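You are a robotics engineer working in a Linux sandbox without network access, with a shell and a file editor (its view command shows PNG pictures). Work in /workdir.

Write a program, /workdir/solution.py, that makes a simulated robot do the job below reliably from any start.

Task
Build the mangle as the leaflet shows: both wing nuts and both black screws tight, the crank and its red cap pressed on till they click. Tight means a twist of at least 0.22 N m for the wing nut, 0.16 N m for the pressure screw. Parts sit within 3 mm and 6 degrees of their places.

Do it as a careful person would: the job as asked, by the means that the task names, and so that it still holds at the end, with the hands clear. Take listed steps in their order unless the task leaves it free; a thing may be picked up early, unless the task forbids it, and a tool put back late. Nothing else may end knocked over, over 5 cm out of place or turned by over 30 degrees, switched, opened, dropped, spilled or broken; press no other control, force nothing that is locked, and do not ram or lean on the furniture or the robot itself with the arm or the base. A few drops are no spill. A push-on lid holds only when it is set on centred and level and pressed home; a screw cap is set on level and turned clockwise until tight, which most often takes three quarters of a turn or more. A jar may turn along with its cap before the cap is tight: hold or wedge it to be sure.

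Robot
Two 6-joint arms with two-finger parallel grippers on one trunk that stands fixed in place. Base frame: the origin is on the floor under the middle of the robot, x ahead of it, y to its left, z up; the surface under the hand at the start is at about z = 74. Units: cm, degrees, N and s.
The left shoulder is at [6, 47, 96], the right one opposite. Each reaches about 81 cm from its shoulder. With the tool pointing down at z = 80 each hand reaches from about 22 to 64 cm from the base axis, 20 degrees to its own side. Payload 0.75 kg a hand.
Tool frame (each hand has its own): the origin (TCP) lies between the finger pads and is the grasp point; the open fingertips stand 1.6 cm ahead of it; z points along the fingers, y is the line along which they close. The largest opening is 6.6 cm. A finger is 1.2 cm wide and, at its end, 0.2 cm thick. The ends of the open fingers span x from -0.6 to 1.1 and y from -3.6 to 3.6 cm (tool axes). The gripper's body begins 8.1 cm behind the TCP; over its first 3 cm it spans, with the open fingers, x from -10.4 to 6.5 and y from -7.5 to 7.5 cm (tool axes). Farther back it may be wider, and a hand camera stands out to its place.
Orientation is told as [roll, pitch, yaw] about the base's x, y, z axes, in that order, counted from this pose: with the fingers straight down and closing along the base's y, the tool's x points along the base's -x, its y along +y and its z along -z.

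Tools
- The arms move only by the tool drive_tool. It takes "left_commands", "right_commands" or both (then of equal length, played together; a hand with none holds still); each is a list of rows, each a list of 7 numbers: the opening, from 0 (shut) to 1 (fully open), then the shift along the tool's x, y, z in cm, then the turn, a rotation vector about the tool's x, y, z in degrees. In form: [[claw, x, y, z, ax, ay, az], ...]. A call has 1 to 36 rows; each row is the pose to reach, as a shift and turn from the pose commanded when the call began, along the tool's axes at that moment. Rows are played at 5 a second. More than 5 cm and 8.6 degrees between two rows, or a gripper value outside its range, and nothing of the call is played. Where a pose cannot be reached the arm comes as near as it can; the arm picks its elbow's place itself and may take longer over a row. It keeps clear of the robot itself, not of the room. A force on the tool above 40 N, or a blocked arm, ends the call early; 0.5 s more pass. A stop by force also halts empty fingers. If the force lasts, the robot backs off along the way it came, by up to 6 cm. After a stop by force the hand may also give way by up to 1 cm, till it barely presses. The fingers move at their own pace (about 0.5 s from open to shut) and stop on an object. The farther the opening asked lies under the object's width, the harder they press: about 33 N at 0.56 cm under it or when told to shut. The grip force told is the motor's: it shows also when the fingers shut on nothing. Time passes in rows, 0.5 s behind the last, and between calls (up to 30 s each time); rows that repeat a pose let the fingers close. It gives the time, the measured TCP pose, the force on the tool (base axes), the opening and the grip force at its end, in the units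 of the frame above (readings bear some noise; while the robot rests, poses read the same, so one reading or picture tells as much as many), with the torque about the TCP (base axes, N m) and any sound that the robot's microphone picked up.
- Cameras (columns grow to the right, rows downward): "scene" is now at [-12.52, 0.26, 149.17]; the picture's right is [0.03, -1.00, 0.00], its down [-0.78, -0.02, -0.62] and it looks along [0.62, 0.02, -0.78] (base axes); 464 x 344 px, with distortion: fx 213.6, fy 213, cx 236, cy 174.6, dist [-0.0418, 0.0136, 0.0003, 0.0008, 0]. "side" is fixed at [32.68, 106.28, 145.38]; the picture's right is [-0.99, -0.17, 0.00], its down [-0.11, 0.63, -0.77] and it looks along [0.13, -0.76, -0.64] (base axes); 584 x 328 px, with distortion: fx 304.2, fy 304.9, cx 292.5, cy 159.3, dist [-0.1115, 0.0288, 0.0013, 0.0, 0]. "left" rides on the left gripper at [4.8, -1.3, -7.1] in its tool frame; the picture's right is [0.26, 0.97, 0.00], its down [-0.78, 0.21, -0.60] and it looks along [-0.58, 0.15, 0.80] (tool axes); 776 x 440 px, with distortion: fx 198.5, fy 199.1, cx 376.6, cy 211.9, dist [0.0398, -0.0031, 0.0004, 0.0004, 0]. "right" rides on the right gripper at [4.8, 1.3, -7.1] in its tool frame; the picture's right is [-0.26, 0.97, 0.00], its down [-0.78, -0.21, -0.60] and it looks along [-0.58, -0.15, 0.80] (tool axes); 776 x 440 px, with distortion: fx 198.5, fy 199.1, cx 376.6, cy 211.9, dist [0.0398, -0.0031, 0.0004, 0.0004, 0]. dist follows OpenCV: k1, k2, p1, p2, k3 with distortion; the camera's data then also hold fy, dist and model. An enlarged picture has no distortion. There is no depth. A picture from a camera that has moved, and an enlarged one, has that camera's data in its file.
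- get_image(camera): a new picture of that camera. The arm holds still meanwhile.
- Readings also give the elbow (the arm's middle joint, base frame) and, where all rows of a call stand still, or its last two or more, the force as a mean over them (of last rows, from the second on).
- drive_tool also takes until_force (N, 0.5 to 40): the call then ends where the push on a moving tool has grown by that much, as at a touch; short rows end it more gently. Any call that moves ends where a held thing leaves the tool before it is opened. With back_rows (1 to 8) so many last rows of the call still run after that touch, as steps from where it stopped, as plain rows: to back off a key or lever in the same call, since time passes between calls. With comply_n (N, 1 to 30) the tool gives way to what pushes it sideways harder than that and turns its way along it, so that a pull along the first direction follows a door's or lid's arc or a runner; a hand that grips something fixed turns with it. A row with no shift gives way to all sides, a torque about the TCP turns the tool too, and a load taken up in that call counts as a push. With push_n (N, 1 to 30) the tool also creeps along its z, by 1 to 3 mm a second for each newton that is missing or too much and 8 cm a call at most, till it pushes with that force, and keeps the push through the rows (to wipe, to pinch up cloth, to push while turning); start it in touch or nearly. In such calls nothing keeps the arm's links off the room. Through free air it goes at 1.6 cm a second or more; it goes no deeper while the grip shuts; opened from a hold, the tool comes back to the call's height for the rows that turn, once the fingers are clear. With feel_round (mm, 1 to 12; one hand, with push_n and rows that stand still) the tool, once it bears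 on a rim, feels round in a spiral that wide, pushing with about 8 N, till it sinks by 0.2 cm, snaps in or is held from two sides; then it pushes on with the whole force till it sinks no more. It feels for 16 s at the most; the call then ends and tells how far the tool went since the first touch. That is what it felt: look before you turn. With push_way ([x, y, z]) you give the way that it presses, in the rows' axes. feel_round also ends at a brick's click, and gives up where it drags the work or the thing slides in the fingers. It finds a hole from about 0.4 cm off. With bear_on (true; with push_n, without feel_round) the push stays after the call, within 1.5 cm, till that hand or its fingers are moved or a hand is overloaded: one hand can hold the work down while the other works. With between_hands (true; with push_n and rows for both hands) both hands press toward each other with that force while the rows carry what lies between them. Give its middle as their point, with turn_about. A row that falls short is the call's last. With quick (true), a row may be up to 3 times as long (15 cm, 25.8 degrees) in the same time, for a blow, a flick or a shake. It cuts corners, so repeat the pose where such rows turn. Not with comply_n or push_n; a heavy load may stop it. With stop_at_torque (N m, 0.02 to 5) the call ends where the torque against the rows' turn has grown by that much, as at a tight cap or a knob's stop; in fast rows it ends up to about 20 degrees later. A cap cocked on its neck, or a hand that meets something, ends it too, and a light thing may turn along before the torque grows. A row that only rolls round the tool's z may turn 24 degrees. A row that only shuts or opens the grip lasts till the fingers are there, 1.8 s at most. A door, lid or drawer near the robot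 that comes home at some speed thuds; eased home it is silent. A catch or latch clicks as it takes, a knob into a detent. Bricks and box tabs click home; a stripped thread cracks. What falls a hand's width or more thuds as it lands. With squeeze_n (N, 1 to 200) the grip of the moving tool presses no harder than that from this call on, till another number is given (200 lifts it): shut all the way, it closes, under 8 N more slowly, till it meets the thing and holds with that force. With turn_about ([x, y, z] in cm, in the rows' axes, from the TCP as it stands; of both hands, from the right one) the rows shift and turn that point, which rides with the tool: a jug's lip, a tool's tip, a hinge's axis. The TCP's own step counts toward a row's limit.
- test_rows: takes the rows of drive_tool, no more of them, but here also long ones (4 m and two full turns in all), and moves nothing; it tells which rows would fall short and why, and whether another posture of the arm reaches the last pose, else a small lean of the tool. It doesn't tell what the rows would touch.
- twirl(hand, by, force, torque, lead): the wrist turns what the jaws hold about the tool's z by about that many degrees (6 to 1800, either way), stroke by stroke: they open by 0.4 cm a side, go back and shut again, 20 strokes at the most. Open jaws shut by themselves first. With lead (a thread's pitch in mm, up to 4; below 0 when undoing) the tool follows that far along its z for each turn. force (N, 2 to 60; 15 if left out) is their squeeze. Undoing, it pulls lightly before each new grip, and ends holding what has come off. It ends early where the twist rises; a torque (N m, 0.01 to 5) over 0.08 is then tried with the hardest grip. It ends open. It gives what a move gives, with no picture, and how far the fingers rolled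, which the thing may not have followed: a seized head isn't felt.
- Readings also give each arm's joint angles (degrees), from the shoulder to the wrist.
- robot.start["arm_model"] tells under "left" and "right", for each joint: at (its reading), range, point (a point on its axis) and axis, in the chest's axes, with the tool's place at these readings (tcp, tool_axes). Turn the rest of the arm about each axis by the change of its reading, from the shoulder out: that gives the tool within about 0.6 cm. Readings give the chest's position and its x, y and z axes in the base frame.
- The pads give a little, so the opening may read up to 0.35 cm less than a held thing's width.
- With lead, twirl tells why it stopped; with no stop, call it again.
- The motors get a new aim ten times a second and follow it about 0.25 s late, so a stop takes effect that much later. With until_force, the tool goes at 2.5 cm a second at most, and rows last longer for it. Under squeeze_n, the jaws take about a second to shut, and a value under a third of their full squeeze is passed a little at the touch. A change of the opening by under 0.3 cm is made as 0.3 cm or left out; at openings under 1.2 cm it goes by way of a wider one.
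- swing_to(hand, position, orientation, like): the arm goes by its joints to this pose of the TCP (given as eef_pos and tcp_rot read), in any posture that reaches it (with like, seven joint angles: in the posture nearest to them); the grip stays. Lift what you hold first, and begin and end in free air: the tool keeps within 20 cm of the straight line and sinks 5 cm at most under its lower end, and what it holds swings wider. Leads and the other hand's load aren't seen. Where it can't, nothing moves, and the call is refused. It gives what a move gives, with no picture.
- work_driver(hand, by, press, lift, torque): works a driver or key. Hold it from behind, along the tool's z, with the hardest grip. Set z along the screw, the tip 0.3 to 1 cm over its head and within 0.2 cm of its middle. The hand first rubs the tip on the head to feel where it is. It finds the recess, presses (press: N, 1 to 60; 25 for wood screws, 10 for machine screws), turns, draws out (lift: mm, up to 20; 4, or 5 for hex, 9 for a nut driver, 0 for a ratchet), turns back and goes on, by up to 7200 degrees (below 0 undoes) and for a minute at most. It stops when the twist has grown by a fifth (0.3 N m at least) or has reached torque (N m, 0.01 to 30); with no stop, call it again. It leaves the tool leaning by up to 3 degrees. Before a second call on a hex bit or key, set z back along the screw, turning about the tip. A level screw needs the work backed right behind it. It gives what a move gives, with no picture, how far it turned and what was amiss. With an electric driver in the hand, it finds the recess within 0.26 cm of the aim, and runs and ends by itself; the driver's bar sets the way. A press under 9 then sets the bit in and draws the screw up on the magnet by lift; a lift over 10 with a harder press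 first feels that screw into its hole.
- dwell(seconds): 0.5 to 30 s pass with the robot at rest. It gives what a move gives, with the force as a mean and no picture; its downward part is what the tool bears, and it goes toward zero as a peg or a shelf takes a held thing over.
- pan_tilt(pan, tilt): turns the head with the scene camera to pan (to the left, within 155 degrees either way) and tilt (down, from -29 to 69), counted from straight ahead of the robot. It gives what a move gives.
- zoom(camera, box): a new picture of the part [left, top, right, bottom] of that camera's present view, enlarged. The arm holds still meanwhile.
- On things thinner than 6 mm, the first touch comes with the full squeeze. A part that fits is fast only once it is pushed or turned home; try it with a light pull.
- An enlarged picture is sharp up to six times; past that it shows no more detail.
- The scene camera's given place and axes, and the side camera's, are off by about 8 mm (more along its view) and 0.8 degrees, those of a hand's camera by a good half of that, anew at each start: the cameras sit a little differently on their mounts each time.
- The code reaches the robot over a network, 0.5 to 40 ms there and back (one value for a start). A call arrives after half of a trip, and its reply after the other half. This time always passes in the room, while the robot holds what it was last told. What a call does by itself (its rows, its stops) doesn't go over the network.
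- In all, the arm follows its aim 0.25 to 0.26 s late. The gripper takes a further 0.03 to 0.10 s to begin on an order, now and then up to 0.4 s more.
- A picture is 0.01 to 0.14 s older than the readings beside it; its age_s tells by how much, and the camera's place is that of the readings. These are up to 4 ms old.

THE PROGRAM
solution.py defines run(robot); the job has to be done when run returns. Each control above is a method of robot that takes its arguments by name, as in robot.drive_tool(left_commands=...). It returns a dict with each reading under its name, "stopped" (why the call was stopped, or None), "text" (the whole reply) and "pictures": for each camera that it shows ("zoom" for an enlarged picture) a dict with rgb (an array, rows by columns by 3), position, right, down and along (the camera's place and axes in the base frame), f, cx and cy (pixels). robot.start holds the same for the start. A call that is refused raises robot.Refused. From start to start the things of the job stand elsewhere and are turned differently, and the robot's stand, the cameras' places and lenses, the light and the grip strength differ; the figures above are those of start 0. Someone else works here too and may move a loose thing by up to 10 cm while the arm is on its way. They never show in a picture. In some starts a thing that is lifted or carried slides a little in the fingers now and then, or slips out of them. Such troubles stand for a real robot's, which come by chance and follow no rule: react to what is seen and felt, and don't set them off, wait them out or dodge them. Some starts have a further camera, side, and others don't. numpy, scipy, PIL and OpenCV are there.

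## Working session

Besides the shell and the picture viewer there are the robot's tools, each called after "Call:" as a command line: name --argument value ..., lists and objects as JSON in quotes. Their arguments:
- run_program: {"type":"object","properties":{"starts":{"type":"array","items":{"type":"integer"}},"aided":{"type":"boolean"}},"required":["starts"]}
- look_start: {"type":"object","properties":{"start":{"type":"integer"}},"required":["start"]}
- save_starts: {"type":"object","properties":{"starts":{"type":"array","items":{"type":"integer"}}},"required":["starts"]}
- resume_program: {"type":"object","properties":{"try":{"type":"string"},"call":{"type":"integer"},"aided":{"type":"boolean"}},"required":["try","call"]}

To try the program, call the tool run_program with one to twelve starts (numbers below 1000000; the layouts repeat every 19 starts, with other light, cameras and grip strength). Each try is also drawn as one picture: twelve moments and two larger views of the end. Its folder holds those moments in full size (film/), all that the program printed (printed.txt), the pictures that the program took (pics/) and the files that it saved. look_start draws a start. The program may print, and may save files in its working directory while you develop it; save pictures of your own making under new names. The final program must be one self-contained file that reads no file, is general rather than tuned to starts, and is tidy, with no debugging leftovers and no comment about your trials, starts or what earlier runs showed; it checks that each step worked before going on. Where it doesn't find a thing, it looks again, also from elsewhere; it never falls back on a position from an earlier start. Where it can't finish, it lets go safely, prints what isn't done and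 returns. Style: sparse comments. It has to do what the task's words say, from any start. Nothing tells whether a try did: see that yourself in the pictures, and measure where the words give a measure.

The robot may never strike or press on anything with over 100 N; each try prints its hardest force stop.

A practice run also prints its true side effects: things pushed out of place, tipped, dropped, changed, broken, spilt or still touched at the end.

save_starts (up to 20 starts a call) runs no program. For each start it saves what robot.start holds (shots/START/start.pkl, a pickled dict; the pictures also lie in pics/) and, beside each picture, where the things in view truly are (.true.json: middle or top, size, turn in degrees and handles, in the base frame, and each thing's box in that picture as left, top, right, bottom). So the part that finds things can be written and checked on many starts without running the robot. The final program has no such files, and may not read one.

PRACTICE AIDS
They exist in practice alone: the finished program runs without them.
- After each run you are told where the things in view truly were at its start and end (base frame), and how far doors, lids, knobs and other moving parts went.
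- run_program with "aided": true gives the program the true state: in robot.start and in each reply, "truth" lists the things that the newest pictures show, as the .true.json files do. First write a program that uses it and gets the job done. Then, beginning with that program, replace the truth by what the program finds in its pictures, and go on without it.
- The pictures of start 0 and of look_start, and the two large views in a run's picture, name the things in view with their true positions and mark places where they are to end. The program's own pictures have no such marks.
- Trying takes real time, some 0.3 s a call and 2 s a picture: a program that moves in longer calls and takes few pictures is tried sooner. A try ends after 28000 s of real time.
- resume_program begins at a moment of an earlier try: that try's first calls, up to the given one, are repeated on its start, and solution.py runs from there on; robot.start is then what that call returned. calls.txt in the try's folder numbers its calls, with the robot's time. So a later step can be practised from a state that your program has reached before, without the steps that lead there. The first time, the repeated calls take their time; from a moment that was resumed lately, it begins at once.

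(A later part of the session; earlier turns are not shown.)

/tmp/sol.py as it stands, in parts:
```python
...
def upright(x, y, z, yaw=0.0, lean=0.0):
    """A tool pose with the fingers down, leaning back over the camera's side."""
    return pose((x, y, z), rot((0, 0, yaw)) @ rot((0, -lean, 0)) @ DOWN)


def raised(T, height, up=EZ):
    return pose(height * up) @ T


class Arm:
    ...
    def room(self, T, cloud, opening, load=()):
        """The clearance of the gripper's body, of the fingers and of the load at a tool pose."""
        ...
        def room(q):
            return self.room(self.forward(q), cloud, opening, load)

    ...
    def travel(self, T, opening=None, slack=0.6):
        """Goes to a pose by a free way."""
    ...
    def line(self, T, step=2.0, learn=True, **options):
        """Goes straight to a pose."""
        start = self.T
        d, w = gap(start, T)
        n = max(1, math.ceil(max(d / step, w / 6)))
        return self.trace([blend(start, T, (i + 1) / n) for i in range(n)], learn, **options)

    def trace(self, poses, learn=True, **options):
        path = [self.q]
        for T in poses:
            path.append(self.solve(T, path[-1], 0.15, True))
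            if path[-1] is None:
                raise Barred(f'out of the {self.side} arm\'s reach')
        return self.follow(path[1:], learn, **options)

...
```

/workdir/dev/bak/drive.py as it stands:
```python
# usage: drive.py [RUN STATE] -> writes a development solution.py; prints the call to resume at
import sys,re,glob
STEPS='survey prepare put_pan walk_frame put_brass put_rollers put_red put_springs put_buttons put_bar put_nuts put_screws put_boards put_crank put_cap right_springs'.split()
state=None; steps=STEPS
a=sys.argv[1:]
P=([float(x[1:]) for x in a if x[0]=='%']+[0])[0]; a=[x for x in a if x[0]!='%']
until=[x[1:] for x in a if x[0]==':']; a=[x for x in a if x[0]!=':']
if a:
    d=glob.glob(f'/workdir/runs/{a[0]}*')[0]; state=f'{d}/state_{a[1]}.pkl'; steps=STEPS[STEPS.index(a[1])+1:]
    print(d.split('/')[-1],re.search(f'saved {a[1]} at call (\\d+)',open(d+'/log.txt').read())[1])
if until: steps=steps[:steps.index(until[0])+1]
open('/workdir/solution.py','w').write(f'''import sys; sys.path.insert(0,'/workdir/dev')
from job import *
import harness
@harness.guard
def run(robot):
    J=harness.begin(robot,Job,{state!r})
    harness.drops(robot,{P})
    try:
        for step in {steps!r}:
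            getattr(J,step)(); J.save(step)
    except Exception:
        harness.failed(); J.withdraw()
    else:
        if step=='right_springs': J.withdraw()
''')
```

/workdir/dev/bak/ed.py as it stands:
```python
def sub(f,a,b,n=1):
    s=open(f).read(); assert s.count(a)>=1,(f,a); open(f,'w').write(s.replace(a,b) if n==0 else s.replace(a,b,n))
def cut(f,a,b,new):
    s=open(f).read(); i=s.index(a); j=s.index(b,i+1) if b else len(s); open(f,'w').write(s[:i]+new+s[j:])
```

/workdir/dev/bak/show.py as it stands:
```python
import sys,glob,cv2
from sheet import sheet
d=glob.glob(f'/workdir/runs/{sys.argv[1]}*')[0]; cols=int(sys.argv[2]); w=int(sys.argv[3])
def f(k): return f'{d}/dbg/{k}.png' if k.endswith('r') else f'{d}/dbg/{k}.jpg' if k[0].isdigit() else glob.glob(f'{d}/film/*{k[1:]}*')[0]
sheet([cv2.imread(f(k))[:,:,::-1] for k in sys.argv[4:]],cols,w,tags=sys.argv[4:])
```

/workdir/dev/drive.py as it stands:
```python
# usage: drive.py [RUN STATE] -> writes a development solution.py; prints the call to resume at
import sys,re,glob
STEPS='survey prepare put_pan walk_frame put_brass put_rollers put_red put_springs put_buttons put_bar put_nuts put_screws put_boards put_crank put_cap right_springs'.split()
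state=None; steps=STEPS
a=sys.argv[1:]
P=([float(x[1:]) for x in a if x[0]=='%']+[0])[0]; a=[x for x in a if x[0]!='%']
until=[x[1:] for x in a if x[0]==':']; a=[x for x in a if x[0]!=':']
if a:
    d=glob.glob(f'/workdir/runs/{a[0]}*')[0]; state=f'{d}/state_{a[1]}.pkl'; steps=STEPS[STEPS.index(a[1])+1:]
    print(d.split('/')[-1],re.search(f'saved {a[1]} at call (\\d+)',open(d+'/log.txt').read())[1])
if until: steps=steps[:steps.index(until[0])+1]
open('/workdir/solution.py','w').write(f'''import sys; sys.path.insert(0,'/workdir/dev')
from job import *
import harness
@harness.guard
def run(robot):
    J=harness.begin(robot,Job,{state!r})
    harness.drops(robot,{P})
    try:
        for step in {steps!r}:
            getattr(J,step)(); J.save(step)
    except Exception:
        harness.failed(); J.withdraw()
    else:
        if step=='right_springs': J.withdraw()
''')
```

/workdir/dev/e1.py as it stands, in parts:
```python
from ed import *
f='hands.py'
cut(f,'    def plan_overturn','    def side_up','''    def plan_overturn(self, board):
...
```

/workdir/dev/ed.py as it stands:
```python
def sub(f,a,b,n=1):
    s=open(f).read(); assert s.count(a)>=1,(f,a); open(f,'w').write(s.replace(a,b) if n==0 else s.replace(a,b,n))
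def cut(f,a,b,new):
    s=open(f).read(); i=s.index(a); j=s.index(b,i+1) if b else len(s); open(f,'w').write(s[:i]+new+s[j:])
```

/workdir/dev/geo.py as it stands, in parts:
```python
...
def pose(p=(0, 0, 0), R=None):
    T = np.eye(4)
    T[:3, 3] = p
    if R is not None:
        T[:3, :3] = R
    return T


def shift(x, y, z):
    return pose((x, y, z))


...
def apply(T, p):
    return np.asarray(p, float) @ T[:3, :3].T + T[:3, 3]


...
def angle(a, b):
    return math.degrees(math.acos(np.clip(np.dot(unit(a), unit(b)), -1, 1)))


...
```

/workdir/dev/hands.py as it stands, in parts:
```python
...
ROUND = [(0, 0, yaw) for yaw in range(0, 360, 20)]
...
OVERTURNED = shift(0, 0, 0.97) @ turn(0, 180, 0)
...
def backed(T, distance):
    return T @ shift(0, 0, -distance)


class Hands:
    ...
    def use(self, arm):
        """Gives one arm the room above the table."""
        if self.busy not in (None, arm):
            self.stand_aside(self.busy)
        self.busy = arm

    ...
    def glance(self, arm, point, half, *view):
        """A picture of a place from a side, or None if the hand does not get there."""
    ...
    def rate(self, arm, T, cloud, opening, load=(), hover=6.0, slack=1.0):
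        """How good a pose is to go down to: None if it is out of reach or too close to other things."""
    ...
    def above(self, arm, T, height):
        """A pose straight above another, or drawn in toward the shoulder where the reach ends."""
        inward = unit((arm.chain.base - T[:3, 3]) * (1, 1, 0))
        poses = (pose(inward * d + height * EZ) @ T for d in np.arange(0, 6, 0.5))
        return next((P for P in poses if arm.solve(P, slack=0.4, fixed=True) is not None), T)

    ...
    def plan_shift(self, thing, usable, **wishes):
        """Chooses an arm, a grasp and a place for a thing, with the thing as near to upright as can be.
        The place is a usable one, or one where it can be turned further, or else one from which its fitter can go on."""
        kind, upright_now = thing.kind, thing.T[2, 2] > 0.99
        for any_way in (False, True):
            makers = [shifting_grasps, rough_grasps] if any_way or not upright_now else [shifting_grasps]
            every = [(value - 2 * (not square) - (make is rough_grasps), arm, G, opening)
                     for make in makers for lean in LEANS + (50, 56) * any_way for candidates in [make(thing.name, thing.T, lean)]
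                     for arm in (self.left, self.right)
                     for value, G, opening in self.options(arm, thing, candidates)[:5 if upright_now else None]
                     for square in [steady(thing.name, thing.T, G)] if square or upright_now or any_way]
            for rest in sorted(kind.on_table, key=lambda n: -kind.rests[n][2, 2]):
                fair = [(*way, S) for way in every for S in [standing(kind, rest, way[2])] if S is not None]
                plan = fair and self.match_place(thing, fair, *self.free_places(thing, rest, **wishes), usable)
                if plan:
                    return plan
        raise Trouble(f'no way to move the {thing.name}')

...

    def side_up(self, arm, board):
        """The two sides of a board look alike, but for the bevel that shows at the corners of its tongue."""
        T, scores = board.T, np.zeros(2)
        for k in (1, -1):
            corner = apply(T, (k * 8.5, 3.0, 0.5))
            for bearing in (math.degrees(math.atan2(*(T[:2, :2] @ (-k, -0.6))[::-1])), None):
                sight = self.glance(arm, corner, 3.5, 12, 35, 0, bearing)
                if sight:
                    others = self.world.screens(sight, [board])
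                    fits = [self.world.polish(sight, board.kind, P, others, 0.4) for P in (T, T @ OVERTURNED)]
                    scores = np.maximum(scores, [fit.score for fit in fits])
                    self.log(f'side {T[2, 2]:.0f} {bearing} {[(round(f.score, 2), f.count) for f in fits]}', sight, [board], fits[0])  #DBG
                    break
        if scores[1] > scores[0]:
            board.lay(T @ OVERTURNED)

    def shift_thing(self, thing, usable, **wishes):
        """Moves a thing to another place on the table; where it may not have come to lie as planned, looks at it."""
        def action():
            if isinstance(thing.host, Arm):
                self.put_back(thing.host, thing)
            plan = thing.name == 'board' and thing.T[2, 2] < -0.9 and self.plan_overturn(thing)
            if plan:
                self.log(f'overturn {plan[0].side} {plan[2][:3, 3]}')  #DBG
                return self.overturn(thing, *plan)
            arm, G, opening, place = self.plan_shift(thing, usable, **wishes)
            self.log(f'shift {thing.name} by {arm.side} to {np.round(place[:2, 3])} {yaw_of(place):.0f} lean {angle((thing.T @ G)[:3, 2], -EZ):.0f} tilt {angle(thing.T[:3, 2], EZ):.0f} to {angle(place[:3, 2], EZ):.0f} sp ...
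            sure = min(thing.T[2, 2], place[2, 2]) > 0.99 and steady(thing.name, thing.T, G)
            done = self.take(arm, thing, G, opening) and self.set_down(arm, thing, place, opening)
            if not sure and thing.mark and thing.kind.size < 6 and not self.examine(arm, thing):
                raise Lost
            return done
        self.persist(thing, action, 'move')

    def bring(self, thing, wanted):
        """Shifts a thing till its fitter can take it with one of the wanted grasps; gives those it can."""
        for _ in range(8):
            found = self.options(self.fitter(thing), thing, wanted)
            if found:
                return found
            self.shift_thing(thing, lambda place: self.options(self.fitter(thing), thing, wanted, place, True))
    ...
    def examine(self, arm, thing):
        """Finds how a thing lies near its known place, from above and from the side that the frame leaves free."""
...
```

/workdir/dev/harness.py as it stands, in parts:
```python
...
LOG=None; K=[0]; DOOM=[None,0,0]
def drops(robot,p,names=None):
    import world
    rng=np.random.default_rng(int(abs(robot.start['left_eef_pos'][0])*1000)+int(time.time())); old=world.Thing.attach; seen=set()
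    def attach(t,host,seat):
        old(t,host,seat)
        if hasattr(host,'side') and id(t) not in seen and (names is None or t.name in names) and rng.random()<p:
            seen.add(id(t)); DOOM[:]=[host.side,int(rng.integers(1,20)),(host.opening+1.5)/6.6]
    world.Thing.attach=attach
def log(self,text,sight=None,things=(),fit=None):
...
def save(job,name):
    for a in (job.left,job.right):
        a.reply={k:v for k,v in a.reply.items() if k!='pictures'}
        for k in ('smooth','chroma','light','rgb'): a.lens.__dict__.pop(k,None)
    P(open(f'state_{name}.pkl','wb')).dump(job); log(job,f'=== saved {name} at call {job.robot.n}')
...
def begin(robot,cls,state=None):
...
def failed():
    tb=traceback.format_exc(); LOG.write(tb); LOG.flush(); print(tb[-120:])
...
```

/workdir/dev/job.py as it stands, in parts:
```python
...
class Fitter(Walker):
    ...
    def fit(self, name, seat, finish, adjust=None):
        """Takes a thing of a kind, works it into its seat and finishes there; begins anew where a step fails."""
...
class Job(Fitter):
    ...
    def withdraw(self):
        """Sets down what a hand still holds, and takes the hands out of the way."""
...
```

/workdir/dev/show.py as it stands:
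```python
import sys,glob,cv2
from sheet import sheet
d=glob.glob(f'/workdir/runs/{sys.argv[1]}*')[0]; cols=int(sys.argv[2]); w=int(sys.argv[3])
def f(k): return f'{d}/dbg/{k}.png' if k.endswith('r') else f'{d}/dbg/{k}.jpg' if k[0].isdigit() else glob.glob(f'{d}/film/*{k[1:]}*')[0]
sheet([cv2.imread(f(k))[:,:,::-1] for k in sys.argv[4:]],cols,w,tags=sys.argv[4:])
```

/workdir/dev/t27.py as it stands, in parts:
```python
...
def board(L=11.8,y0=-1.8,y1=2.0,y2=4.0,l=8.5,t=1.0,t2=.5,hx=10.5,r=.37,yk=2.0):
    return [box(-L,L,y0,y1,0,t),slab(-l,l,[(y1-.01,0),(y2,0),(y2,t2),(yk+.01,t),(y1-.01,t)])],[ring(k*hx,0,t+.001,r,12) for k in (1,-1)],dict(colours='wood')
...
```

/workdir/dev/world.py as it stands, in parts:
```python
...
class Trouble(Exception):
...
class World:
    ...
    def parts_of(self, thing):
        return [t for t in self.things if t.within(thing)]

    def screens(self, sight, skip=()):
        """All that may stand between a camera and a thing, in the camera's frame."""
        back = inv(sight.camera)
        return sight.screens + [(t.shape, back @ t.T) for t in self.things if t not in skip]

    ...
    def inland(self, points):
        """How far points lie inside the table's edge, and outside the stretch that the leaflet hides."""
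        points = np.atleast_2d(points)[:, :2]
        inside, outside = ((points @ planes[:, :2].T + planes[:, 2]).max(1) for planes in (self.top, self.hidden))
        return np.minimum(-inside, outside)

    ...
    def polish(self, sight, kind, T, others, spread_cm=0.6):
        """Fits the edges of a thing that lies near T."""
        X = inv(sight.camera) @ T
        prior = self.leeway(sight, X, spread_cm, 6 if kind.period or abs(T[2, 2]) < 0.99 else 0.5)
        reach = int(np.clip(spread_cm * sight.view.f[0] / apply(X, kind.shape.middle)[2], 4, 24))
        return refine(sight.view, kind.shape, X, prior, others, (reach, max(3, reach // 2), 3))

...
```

```bash
cd /workdir/dev; ./lg 074_start40 "919 1296s" | sed -n '1,32p' | grep -v "locate\|feed\|lower\|truth\|stack" | cut -c1-150; python show.py 074_start40 3 500 152 153 154 155 156 157; cat walk.py | sed -n '/def tow/,$p'
```

```text
[919 1296s] recover board near [52.52 51.88 74. ]
[923 1299s] search board 0.67 [56.07 47.83 75.7 ] [0. 0. 1.]
[927 1305s] search board 0.67 [57.44 47.83 74. ] [0. 0. 1.] [(171, 1.0, 0.0), (170, 1.0, 0.0), (169, -1.0, 1.0), (167, -1.0, 1.0), (152, 1.0, 1.7)] <1
[927 1305s] search board 0.67 [57.44 47.83 74. ] [0. 0. 1.] [(171, 1.0, 0.0), (170, 1.0, 0.0), (169, -1.0, 1.0), (167, -1.0, 1.0), (152, 1.0, 1.7)] <1
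[929 1312s] side 1 26.506574791236133 [(0.07, 340), (0.07, 368)] <154>
[931 1319s] side 1 None [(0.39, 201), (0.39, 191)] <155>
[931 1319s] search perch [57.44 47.83 74.97] [-0. 0. -1.] <156>
[931 1319s] shift board by left to [46. 60.] -15 lean 0 tilt 180 to 180 span 5.8 5.8
[933 1322s] spot board 0.60 edges 0.50 <157>
[940 1328s] take board left miss [0.12 -0.04 0.05 0.04 0.5 0.01] opening 5.48 settle [0.21, 0.12, 0.15, 0.15]
[943 1332s] holds board 0.43 [0. 0. -0.01 -0.03 0.74 0.63] 0.66 [0. -0.15 -0.54 3.24 2.86 -0.65] <158>
[947 1335s] overturn left [40. 61.5 74. ]
[949 1340s] spot board 0.76 edges 0.78 <159>
[955 1346s] take board left miss [-0.09 0.05 0.05 -0.09 -0.13 0.34] opening 3.76 settle [0.26, 0.09]
[958 1354s] holds board 0.75 [-0. -0.01 0. 0.51 0.01 0.26] 0.77 [-0.05 0. 0.06 0.6 -0. 0.33] <160>
[967 1366s] search board 0.87 [40. 61.42 74. ] [-0. -0. 1.] [(520, 1.0, 0.0), (509, 1.0, 0.0), (336, -1.0, 1.0), (335, -1.0, 1.0)] <161>
[967 1366s] search board 0.87 [40. 61.42 74. ] [-0. -0. 1.] [(520, 1.0, 0.0), (509, 1.0, 0.0), (336, -1.0, 1.0), (335, -1.0, 1.0)] <162>
[969 1372s] side 1 1.0973525484033282 [(0.74, 338), (0.56, 318)] <163>
[972 1380s] side 1 119.16983948425623 [(0.79, 289), (0.62, 269)] <164>
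[972 1380s] fetch board lean 0 height 0.2
[976 1393s] spot board 0.75 edges 0.65 <166>
[981 1399s] take board left miss [0.01 0.01 -0.01 -0.09 -0.13 0.42] opening 5.71 settle [0.14, 0.05]
[984 1405s] holds board 0.82 [0. -0.02 0.01 -0.11 0.01 -0.28] 0.82 [-0.01 -0.02 0.01 -0.33 0.02 -0.29] <168>
[987 1407s] holds board 0.80 [0. -0. -0.01 0.09 0.04 0.02] 0.80 [0.02 0. -0.02 0.25 0.02 0.02] <169>
[991 1410s] settle [0.28, 0.13, 0.16, 0.18, 0.17]
def towed(states, horns, swings, slides, steps=6):
    """The states that the frame passes while a lifted bracket is swung round the far corner and drawn away from it."""
    s = np.arange(1, steps + 1)[:, None] / steps
    pivots = placed(states, -horns[:, None])
    turned = np.concatenate([pivots + 0 * s, states[:, None, 2:] + swings[:, None, None] * s], 2)
    middles = horns[:, None] * (1 + slides[:, None, None] * s / np.linalg.norm(HORNS[0]))
    return np.concatenate([placed(turned, middles[:, :, None])[:, :, 0], turned[..., 2:]], 2)


def reserve(arm, states, wrists):
    """How much reach an arm has left at the worst of some places for its wrist."""
    across = np.linalg.norm(placed(states, wrists) - arm.chain.base[:2], axis=-1)
    return arm.chain.upper + arm.chain.fore - np.hypot(across, TABLE + wrists[:, 2] - arm.chain.base[2]).max(-1)


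def shaft_grasp(x, lean=20):
    """The tool's pose, in the frame's axes, with its pads round the drive shaft."""
    return upright(x, 0, DRIVE_Z, 180, 90 - lean) @ shift(-PAD_X, 0, -1.0)


class Walker(Hands):
    def reach_left(self, states):
        return np.minimum(reserve(self.left, states, LEFT_WRISTS), reserve(self.right, states, RIGHT_WRISTS))

    def elbow_room(self, skip=()):
        """A function that gives the frame's clearance in each of its states."""
        cloud = self.world.cloud(self.world.parts_of(self.world.frame) + list(skip))
        low, high = self.free_map(cloud[cloud[:, 2] < TABLE + 1.7]), self.free_map(cloud)
        return lambda states: np.minimum(low(placed(states, FOOT)).min(-1), high(placed(states, FOOT * (0.92, 0.83))).min(-1))

    def small_things(self):
        return [t for t in self.world.things if t.mark and t.name in HOLDS and t.kind.size < 6]

    def corridor(self, goal):
        """Points on the stretch of table that the frame sweeps on its way."""
        here = state_of(self.world.frame.T)
        inner = np.mgrid[-12.2:12.3:1.22, -7.7:7.8:1.1].reshape(2, -1).T
        points = placed(here + np.linspace(0, 1, 8)[:, None] * (goal - here), inner).reshape(-1, 2)
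        return np.c_[points, np.full(len(points), TABLE)]

    def hindrances(self, state, margin=0.0):
        """The small things to be moved before the frame goes here; None if the job could not be done here."""
        frame, F = self.world.frame, stand(state)
        qs = [self.right.solve(F @ shaft_grasp(x)) for x in (13, 19)]
        if any(q is None or abs(q[4]) < 15 for q in qs):
            return None
        kept, swept = frame.mark, cKDTree(self.corridor(state)[:, :2])
        frame.lay(shift(0, margin, 0) @ F)
        rollers = all(self.options(self.left, t, grasps(t.name), first=True)
                      for t in self.world.things if t.mark and 'roller' in t.name)
        frame.lay(F)
        near = [(swept.query(apply(t.T, t.kind.cloud)[:, :2])[0].min(), t) for t in self.small_things() if rollers]
        found = [t for d, t in near if d < 1.0 or d < 9 and not self.can_shift(t)]
        frame.mark = kept
        return found if rollers and all(self.can_shift(t) for t in found) else None

    def choose_stand(self, inertia=1.0):
        """The state to bring the frame to, which may be its present one, and the things to move first."""
        here, small = state_of(self.world.frame.T), self.small_things()
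        states = np.mgrid[28:60:1.0, here[1] - 16:here[1] + 17:1.0, -135:-64:5].reshape(3, -1).T
        states = np.vstack([here, states[self.reach_left(states) > 0.8]])
        reach, room = self.reach_left(states), self.elbow_room(small)(states)
        walls = placed(states, np.array([(WALL_X, y) for y in (-4, 0, 4)]))
        crowd = sum(np.linalg.norm(walls - t.T[:2, 3], axis=2).min(1) < 8.5 for t in small)
        effort = np.linalg.norm((states - here) * (0.6, 1, 0.2), axis=1)
        lever = np.abs(((placed(states, EY[None])[:, 0] - states[:, :2]) * (states[:, :2] - self.right.chain.base[:2])).sum(1))
        value = (1.2 * np.minimum(reach, 3) + 0.8 * np.minimum(room, 2.5) - 0.1 * effort - 0.25 * crowd
                 - inertia * (effort > 0) - 0.3 * np.maximum(lever - 32, 0))
        value[(room < np.where(effort > 0, 1.0, 0.2)) | (reach < 0.7)] = -np.inf
        for _ in range(80):
            state = states[value.argmax()]
            if np.isinf(value.max()):
                break
            found = self.hindrances(state, 0.0 if (state == here).all() else 1.0)
            if found is not None:
                return state, found
            value[np.abs((states - state) * (1, 1, 0.2)).sum(1) < 1.5 * (value.argmax() > 0) + 1e-6] = -np.inf
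        raise Trouble('no place for the frame within reach')

    def horn_reach(self, states, horns):
        """How much reach the left arm has left for taking a bracket, at the best lean that keeps it off the deck."""
        leans = np.radians([25, 38, 50, 62])
        spots = placed(states[:, :, None], (horns[:, None] - np.outer(np.sin(leans), (0, 20)))[:, None, :, None])[..., 0, :]
        across = np.linalg.norm(spots - self.left.chain.base[:2], axis=-1)
        spare = self.left.chain.upper + self.left.chain.fore - np.hypot(across, 24 * np.cos(leans) - 14)
        return np.where(spots[..., 0] > DECK[0, 0] + 1.5, spare, -9).min(1).max(-1)

    def plan_tows(self, goal, slack):
        """First pulls of the best ways to a goal: the bracket to take and the frame's poses on the way.
        The arm is too weak across its reach to slide the frame there."""
        here, base = state_of(self.world.frame.T), self.left.chain.base[:2]
        clearance = self.elbow_room()
        need = min(clearance(here), clearance(goal), 1.3) - 0.1
        moves = np.array([(k, j * swing, slide) for k in (0, 1) for swing in (1.5, 4, 7, 10, 14, 19, 25, 32) for j in (1, -1)
                          for slide in (-3, -1.5, 0, 1.5, 3, 5, 8)])
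        states, firsts, spent, ends = here[None], np.array([-1]), np.zeros(1), {}
        for depth in range(8):
            i, j = (a.ravel() for a in np.mgrid[:len(states), :len(moves)])
            horns = HORNS[moves[j, 0].astype(int)]
            paths = towed(states[i], horns, *moves[j, 1:].T)
            off = np.linalg.norm((paths[:, -1] - goal) * (1, 1, 0.25), axis=1)
            way, at = placed(paths[:, 2], horns[:, None])[:, 0] - paths[:, 2, :2], paths[:, 2, :2] - base
            lever = np.abs(way[:, 0] * at[:, 1] - way[:, 1] * at[:, 0]) / np.linalg.norm(HORNS[0])
            cost = spent[i] + 0.7 + 0.01 * np.abs(moves[j, 1]) + np.abs(moves[j, 2]) * (0.05 + 50 * (lever > 33))
            k = np.argsort(off + cost)[:6000]
            room = clearance(paths[k]).min(1)
            reach = self.horn_reach(np.stack([states[i[k]], paths[k, -1]], 1), horns[k])
            keep = (room >= need) & (reach > slack) & (cost[k] < 50)
            k, room = k[keep], room[keep]
            if not len(k):
                break
            cost[k] += 0.5 * np.maximum(2.5 - room, 0)
            first = np.where(firsts[i] < 0, j, firsts[i])
            for n in k[:600]:
                ends[first[n]] = min(ends.get(first[n], 1e9), 2 * off[n] + cost[n])
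            k = k[np.sort(np.unique(np.round(paths[k, -1] * (0.8, 0.8, 0.3)), axis=0, return_index=True)[1])][:160]
            states, firsts, spent = paths[k, -1], first[k], cost[k]
        for j in sorted(ends, key=ends.get):
            horn = HORNS[int(moves[j, 0])]
            yield horn, [stand(s) for s in towed(here[None], horn[None], *moves[j, 1:, None])[0]]

    def horn_grasp(self, horn, path):
        frame, arm = self.world.frame, self.left
        cloud = self.world.cloud(self.world.parts_of(frame))
        own = apply(frame.T, frame.kind.cloud)
        best = (-1e9, None)
        for (y, z, lean, merit), k in product(TOW_HOLDS, (1, -1)):
            G = upright(horn[0], y, z, 90 * k, lean * k) @ shift(-PAD_X, 0, -0.4)
            values = [self.rate(arm, frame.T @ G, np.vstack([cloud, own]), 3.6)]
            values += [self.rate(arm, F @ G, cloud, 3.6) for F in (path[len(path) // 2], path[-1])]
            lead = pose(1.5 * unit(((path[-1] - frame.T) @ G)[:3, 3]) + EZ) @ path[-1] @ G
            values.append(None if arm.room(lead, DECK, 0)[0] < 0.5 or arm.spare(lead) < 0.5 else 99)
            if None not in values and min(values) + merit > best[0]:
                best = (min(values) + merit, G)
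        return best[1]

    def tow(self, G, path):
        """Draws the frame over the table by one of its brackets, taking some of its weight."""
        frame, arm = self.world.frame, self.left
        self.use(arm)
        planned = frame.T
        arm.travel(backed(frame.T @ G, 6), 3.6)
        self.locate(arm)
        if gap(planned, frame.T)[0] > 1.5:
            return
        path = [frame.T @ inv(planned) @ F for F in path]
        arm.line(frame.T @ G)
        arm.settle(frame.T @ G, 0.15, tries=2)
        arm.grip(0, 60)
        self.log(f'tow {"LR"[int(G[0, 3] > 0)]} {angle(G[:3, 2], -EZ):.0f} to {state_of(path[-1])}')  #DBG
        path = list(takewhile(lambda F: arm.reaches(raised(F @ G, 1.2)), path))
        if 0.9 < arm.opening < 1.8 and path:
            start, end = arm.T, raised(path[-1] @ G, 0.4)
            with suppress(Bump, Barred, Lost):
                for arm.burden in (0.5 * BRACKET_LOAD, BRACKET_LOAD, 1.25 * BRACKET_LOAD):
                    arm.line(raised(start, 0.4), learn=False)
                    self.log(f'lifted {arm.burden} {(arm.T - start)[:3, 3]} {gap(arm.T, start)[1]:.1f} f {arm.force}')  #DBG
                    if (arm.T - start)[2, 3] > 0.3:
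                        break
                arm.trace([raised(F @ G, 0.4) for F in path], False)
                for _ in range(3):
                    short = (end - arm.T)[:3, 3]
                    self.log(f'towed {short} f {arm.force} {arm.opening}')  #DBG
                    if np.linalg.norm(short) < 0.6 or np.linalg.norm(arm.force[:2]) > 22:
                        break
                    arm.send([pose(short * s * min(1.1, 2.0 / np.linalg.norm(short))) @ arm.command for s in (0.5, 1)])
            arm.burden = 0.0
            arm.line(raised(arm.T, (start - arm.T)[2, 3]), 0.3, False)
            self.log(f'relaxed {(end - arm.T)[:3, 3]} f {arm.force} {arm.opening}')  #DBG
            reached = min([frame.T] + path, key=lambda F: gap(F @ G, arm.T)[0])
            frame.lay(pose((arm.T - reached @ G)[:3, 3] * (1, 1, 0)) @ reached)
        arm.grip(3.6)
        arm.line(backed(arm.T, 6))
        guess = frame.T  #DBG
        horn = shift(*G[:3, 3])
        self.locate(arm, [frame.T @ horn @ turn(0, 0, a) @ inv(horn) for a in (-12, -8, -4, 4, 8, 12)])
        self.log(f'frame {state_of(frame.T)} off the guess {untwist(inv(guess) @ frame.T)[[0, 1, 5]]}')  #DBG

    def park(self, thing, goal):
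        """Moves a thing to the left, out of the way of the frame and of the hands that will work on it."""
        around = apply(stand(goal), np.mgrid[-19:26:1.0, -17:14:1.0, :1].reshape(3, -1).T)
        avoid = np.vstack([self.corridor(goal), around])
        self.shift_thing(thing, lambda place: self.options(self.left, thing, grasps(thing.name), place, True),
                         avoid=avoid, leftward=0.06)

    def walk_frame(self):
        """Walks the frame, bracket by bracket, to where the hands can work on all of it."""
        frame, slack = self.world.frame, 1.2
        for count in range(20):
            here = state_of(frame.T)
            goal, hindrances = self.choose_stand(1.0 + 0.15 * count)
            self.log(f'walk {here} reach {self.reach_left(here):.1f} goal {goal} {self.reach_left(goal):.1f}')  #DBG
            for thing in hindrances:
                self.park(thing, goal)
            if (goal == here).all():
                return
            tows = ((n, self.horn_grasp(horn, path), path) for n, (horn, path) in enumerate(self.plan_tows(goal, slack)))
            n, G, path = next((tow for tow in tows if tow[1] is not None), (0, None, None))
            slack = min(slack + 0.5, 3.0) if n else slack
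            if G is None:
                break
            try:
                self.tow(G, path)
            except (Bump, Barred):
                self.back_off()
            except Lost:
                self.regain(frame)
        raise Trouble('the frame could not be brought within reach')
```

View /workdir/pics/a.png

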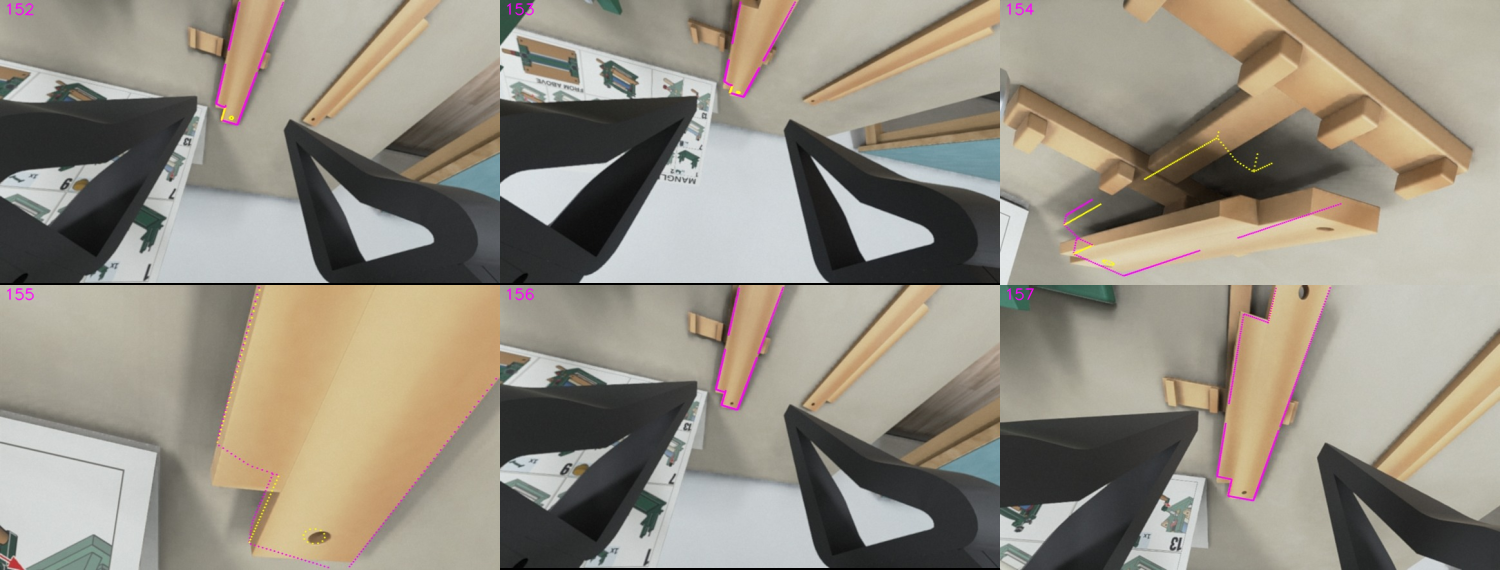

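```bash
cd /workdir/dev; python - <<'E'
from ed import *
cut('hands.py','''    def side_up(self, arm, board):''','''    def shift_thing(self''','''    def side_up(self, arm, board):
        """The two sides of a board look alike, but for the bevel at the corners of its tongue. In doubt it counts as overturned."""
        sides, scores = sorted((board.T, board.T @ OVERTURNED), key=lambda T: -T[2, 2]), np.zeros(2)
        for k in (1, -1):
            corner = apply(board.T, (k * 8.5, 3.0, 0.5))
            for bearing in (math.degrees(math.atan2(*(board.T[:2, :2] @ (-k, -0.6))[::-1])), None):
                sight = self.glance(arm, corner, 3.5, 12, 35, 0, bearing)
                if sight:
                    others = self.world.screens(sight, [board])
                    fits = [self.world.polish(sight, board.kind, T, others, 0.4) for T in sides]
                    scores = np.maximum(scores, [fit.score for fit in fits])
                    self.log(f'side {bearing} {[(round(f.score, 2), f.count) for f in fits]}', sight, [board], fits[0])  #DBG
                    break
        board.lay(sides[int(scores[0] < scores[1] + 0.07)])

    def drag(self, thing):
        """Presses the shut fingers on a thing that no grasp gets at, and draws it to where it has more room."""
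        cloud, own = self.world.cloud(self.world.parts_of(thing)), apply(thing.T, thing.kind.cloud)
        others, middle = cKDTree(cloud), apply(thing.T, thing.shape.middle)
        ways = [rot((0, 0, a)) @ EX * 7 for a in range(0, 360, 20)]
        ways = [way for way in ways if self.world.inland(middle + way)[0] > 3]
        ways.sort(key=lambda way: -sum(min(others.query(own + s * way)[0].min(), 8 * s) / s for s in (0.15, 0.3, 0.6, 1)))
        for way, along in product(ways[:4], (0, 0.35, -0.35, 0.7, -0.7)):
            spot = middle + along * thing.kind.size * thing.T[:3, 0]
            apart = np.linalg.norm((own - spot)[:, :2], axis=1)
            spot[2] = own[apart < apart.min() + 0.7, 2].max()
            touches = [upright(*spot, yaw, lean) @ shift(-PAD_X, 0, -TIP) for _, _, yaw in ROUND for lean in (0, 20, 40)]
            found = [(min(values), arm, T) for arm in (self.left, self.right) for T in touches
                     for values in [[self.rate(arm, P, cloud, 0.0) for P in (T, pose(way) @ T)]] if None not in values]
            if found:
                break
        else:
            raise Trouble(f'no way to move the {thing.name}')
        _, arm, T = max(found, key=lambda f: f[0])
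        self.use(arm)
        arm.travel(backed(T, 5), 0.0)
        arm.line(raised(T, 0.5))
        arm.trace([pose(s * way - depth * EZ) @ T for depth, s in [(0, 0), (0.4, 0)] + [(0.7, s / 8) for s in range(9)]], False)
        self.log(f'drag {thing.name} {arm.side} {way} {along} lean {angle(T[:3, 2], -EZ):.0f} {(arm.T - T)[:3, 3] - way} f {arm.force}')  #DBG
        arm.line(self.above(arm, arm.T, 3.0))
        thing.lay(pose(0.8 * way) @ thing.T)
        if not self.examine(arm, thing):
            raise Lost

''')
sub('hands.py','''                if plan:
                    return plan
        raise Trouble(f'no way to move the {thing.name}')''','''                if plan:
                    return plan
        return None''')
sub('hands.py','''            arm, G, opening, place = self.plan_shift(thing, usable, **wishes)
''','''            plan = self.plan_shift(thing, usable, **wishes)
            if plan is None:
                return self.drag(thing)
            arm, G, opening, place = plan
''')
E
python drive.py 074_start33 put_screws :put_boards;  python drive.py 074_start29 put_buttons :put_bar; python drive.py 074_start40 put_crank :put_cap; cat droptest.py
```

```text
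074_start33 855
074_start29 475
074_start40 1074
# experiment: drop small parts, recover and right them
from job import *
import harness
NAMES={'button':'spring button','cap':'cap','spring':'spring','crank':'crank','wing nut':'wing nut','brass bearing':'bearing','red bearing':'bearing','screw':'screw'}
def true(J,thing,tag):
    items=[]
    for a in (J.left,J.right):
        if a.reply.get('time',0)>=max(b.reply.get('time',0) for b in (J.left,J.right)): items=a.reply.get('truth',[])
    items=J.robot.zoom(camera=J.busy.side,box=[250,100,500,340]).get('truth',[]) or items
    mid=apply(thing.T,thing.shape.middle)
    x=min(items,key=lambda x:np.linalg.norm(np.array(x['centre'])-mid),default=None)
    J.log(f'TRUE {tag} {thing.name} est {mid} tilt {angle(thing.T[:3,2],EZ):.0f} | '+(f"{x['name']} {x['centre']} tilt {x['tilt']}" if x else 'none'))
def drop(J,thing,rng):
    state={}
    def action():
        every=[(v+rng.normal(),arm,G,o) for arm in (J.left,J.right) for lean in LEANS for v,G,o in J.options(arm,thing,shifting_grasps(thing.name,thing.T,lean) or rough_grasps(thing.name,thing.T,lean))[:3]]
        _,arm,G,o=max(every,key=lambda e:e[0]); state['arm']=arm
        return J.take(arm,thing,G,o)
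    J.persist(thing,action,'take'); arm=state['arm']
    for _ in range(30):
        T=raised(arm.T,rng.uniform(0,6))@turn(rng.uniform(-25,25),rng.uniform(-70,70),0)
        if arm.solve(T,slack=1) is not None and arm.room(T,J.world.cloud(arm=arm),6).min()>1.5: break
    else: T=arm.T
    with suppress(Bump,Barred,Lost): arm.travel(T)
    arm.grip(arm.opening+1.5); J.robot.dwell(seconds=1.5)
    J.log(f'DROP {thing.name} from {arm.T[:3,3]}')
def main(robot,names,seed=0):
    J=harness.begin(robot,Job); J.survey(); J.save('survey')
    rng=np.random.default_rng(seed+int(abs(robot.start['left_eef_pos'][0])*1000))
    for n,name in enumerate(names):
        things=J.world.all(name); thing=things[names[:n].count(name)%len(things)]
        try:
            drop(J,thing,rng); J.regain(thing); true(J,thing,'found'); J.save(f'd{n}')
            for _ in range(5):
                if thing.T[2,2]>0.99: break
                J.shift_thing(thing,lambda place:place[2,2]>0.99)
                true(J,thing,'shifted')
        except Exception:
            harness.failed()
            for a in (J.left,J.right):
                with suppress(Exception): a.grip(OPEN)
            for t in J.world.things:
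                if isinstance(t.host,Arm): t.lay(flat(*t.T[:2,3],74,0))
```

```bash
cd /workdir/dev; python - <<'E'
from ed import *
sub('harness.py','def drops(robot,p,names=None):','def drops(robot,p,names=None,lo=1,hi=20):')
sub('harness.py','rng.integers(1,20)','rng.integers(lo,hi)')
E
cat > /workdir/solution.py <<'E'
import sys; sys.path.insert(0,'/workdir/dev')
from job import *
import harness
@harness.guard
def run(robot):
    J=harness.begin(robot,Job,None)
    harness.drops(robot,1.0,['board'],22,48)
    try:
        for step in 'survey prepare put_pan walk_frame put_brass put_rollers put_boards'.split():
            getattr(J,step)(); J.save(step)
    except Exception:
        harness.failed(); J.withdraw()
E
grep -h -A3 "take board" ../runs/074_start{25,27,32}/log.txt | grep -o "^\[[0-9]* [0-9]*s\] [a-z]*" | tr '\n' ' '
```

```text
[887 1227s] take [890 1235s] locate [890 1235s] holds [893 1238s] holds [913 1270s] take [916 1277s] locate [916 1277s] holds [919 1279s] holds [823 1132s] take [826 1140s] locate [826 1140s] holds [829 1142s] holds [850 1170s] take [853 1177s] locate [853 1177s] holds [856 1179s] holds [1000 1378s] take [1003 1385s] locate [1003 1385s] holds [1006 1388s] holds [1032 1429s] take [1035 1437s] locate [1035 1437s] holds [1038 1439s] holds 
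```

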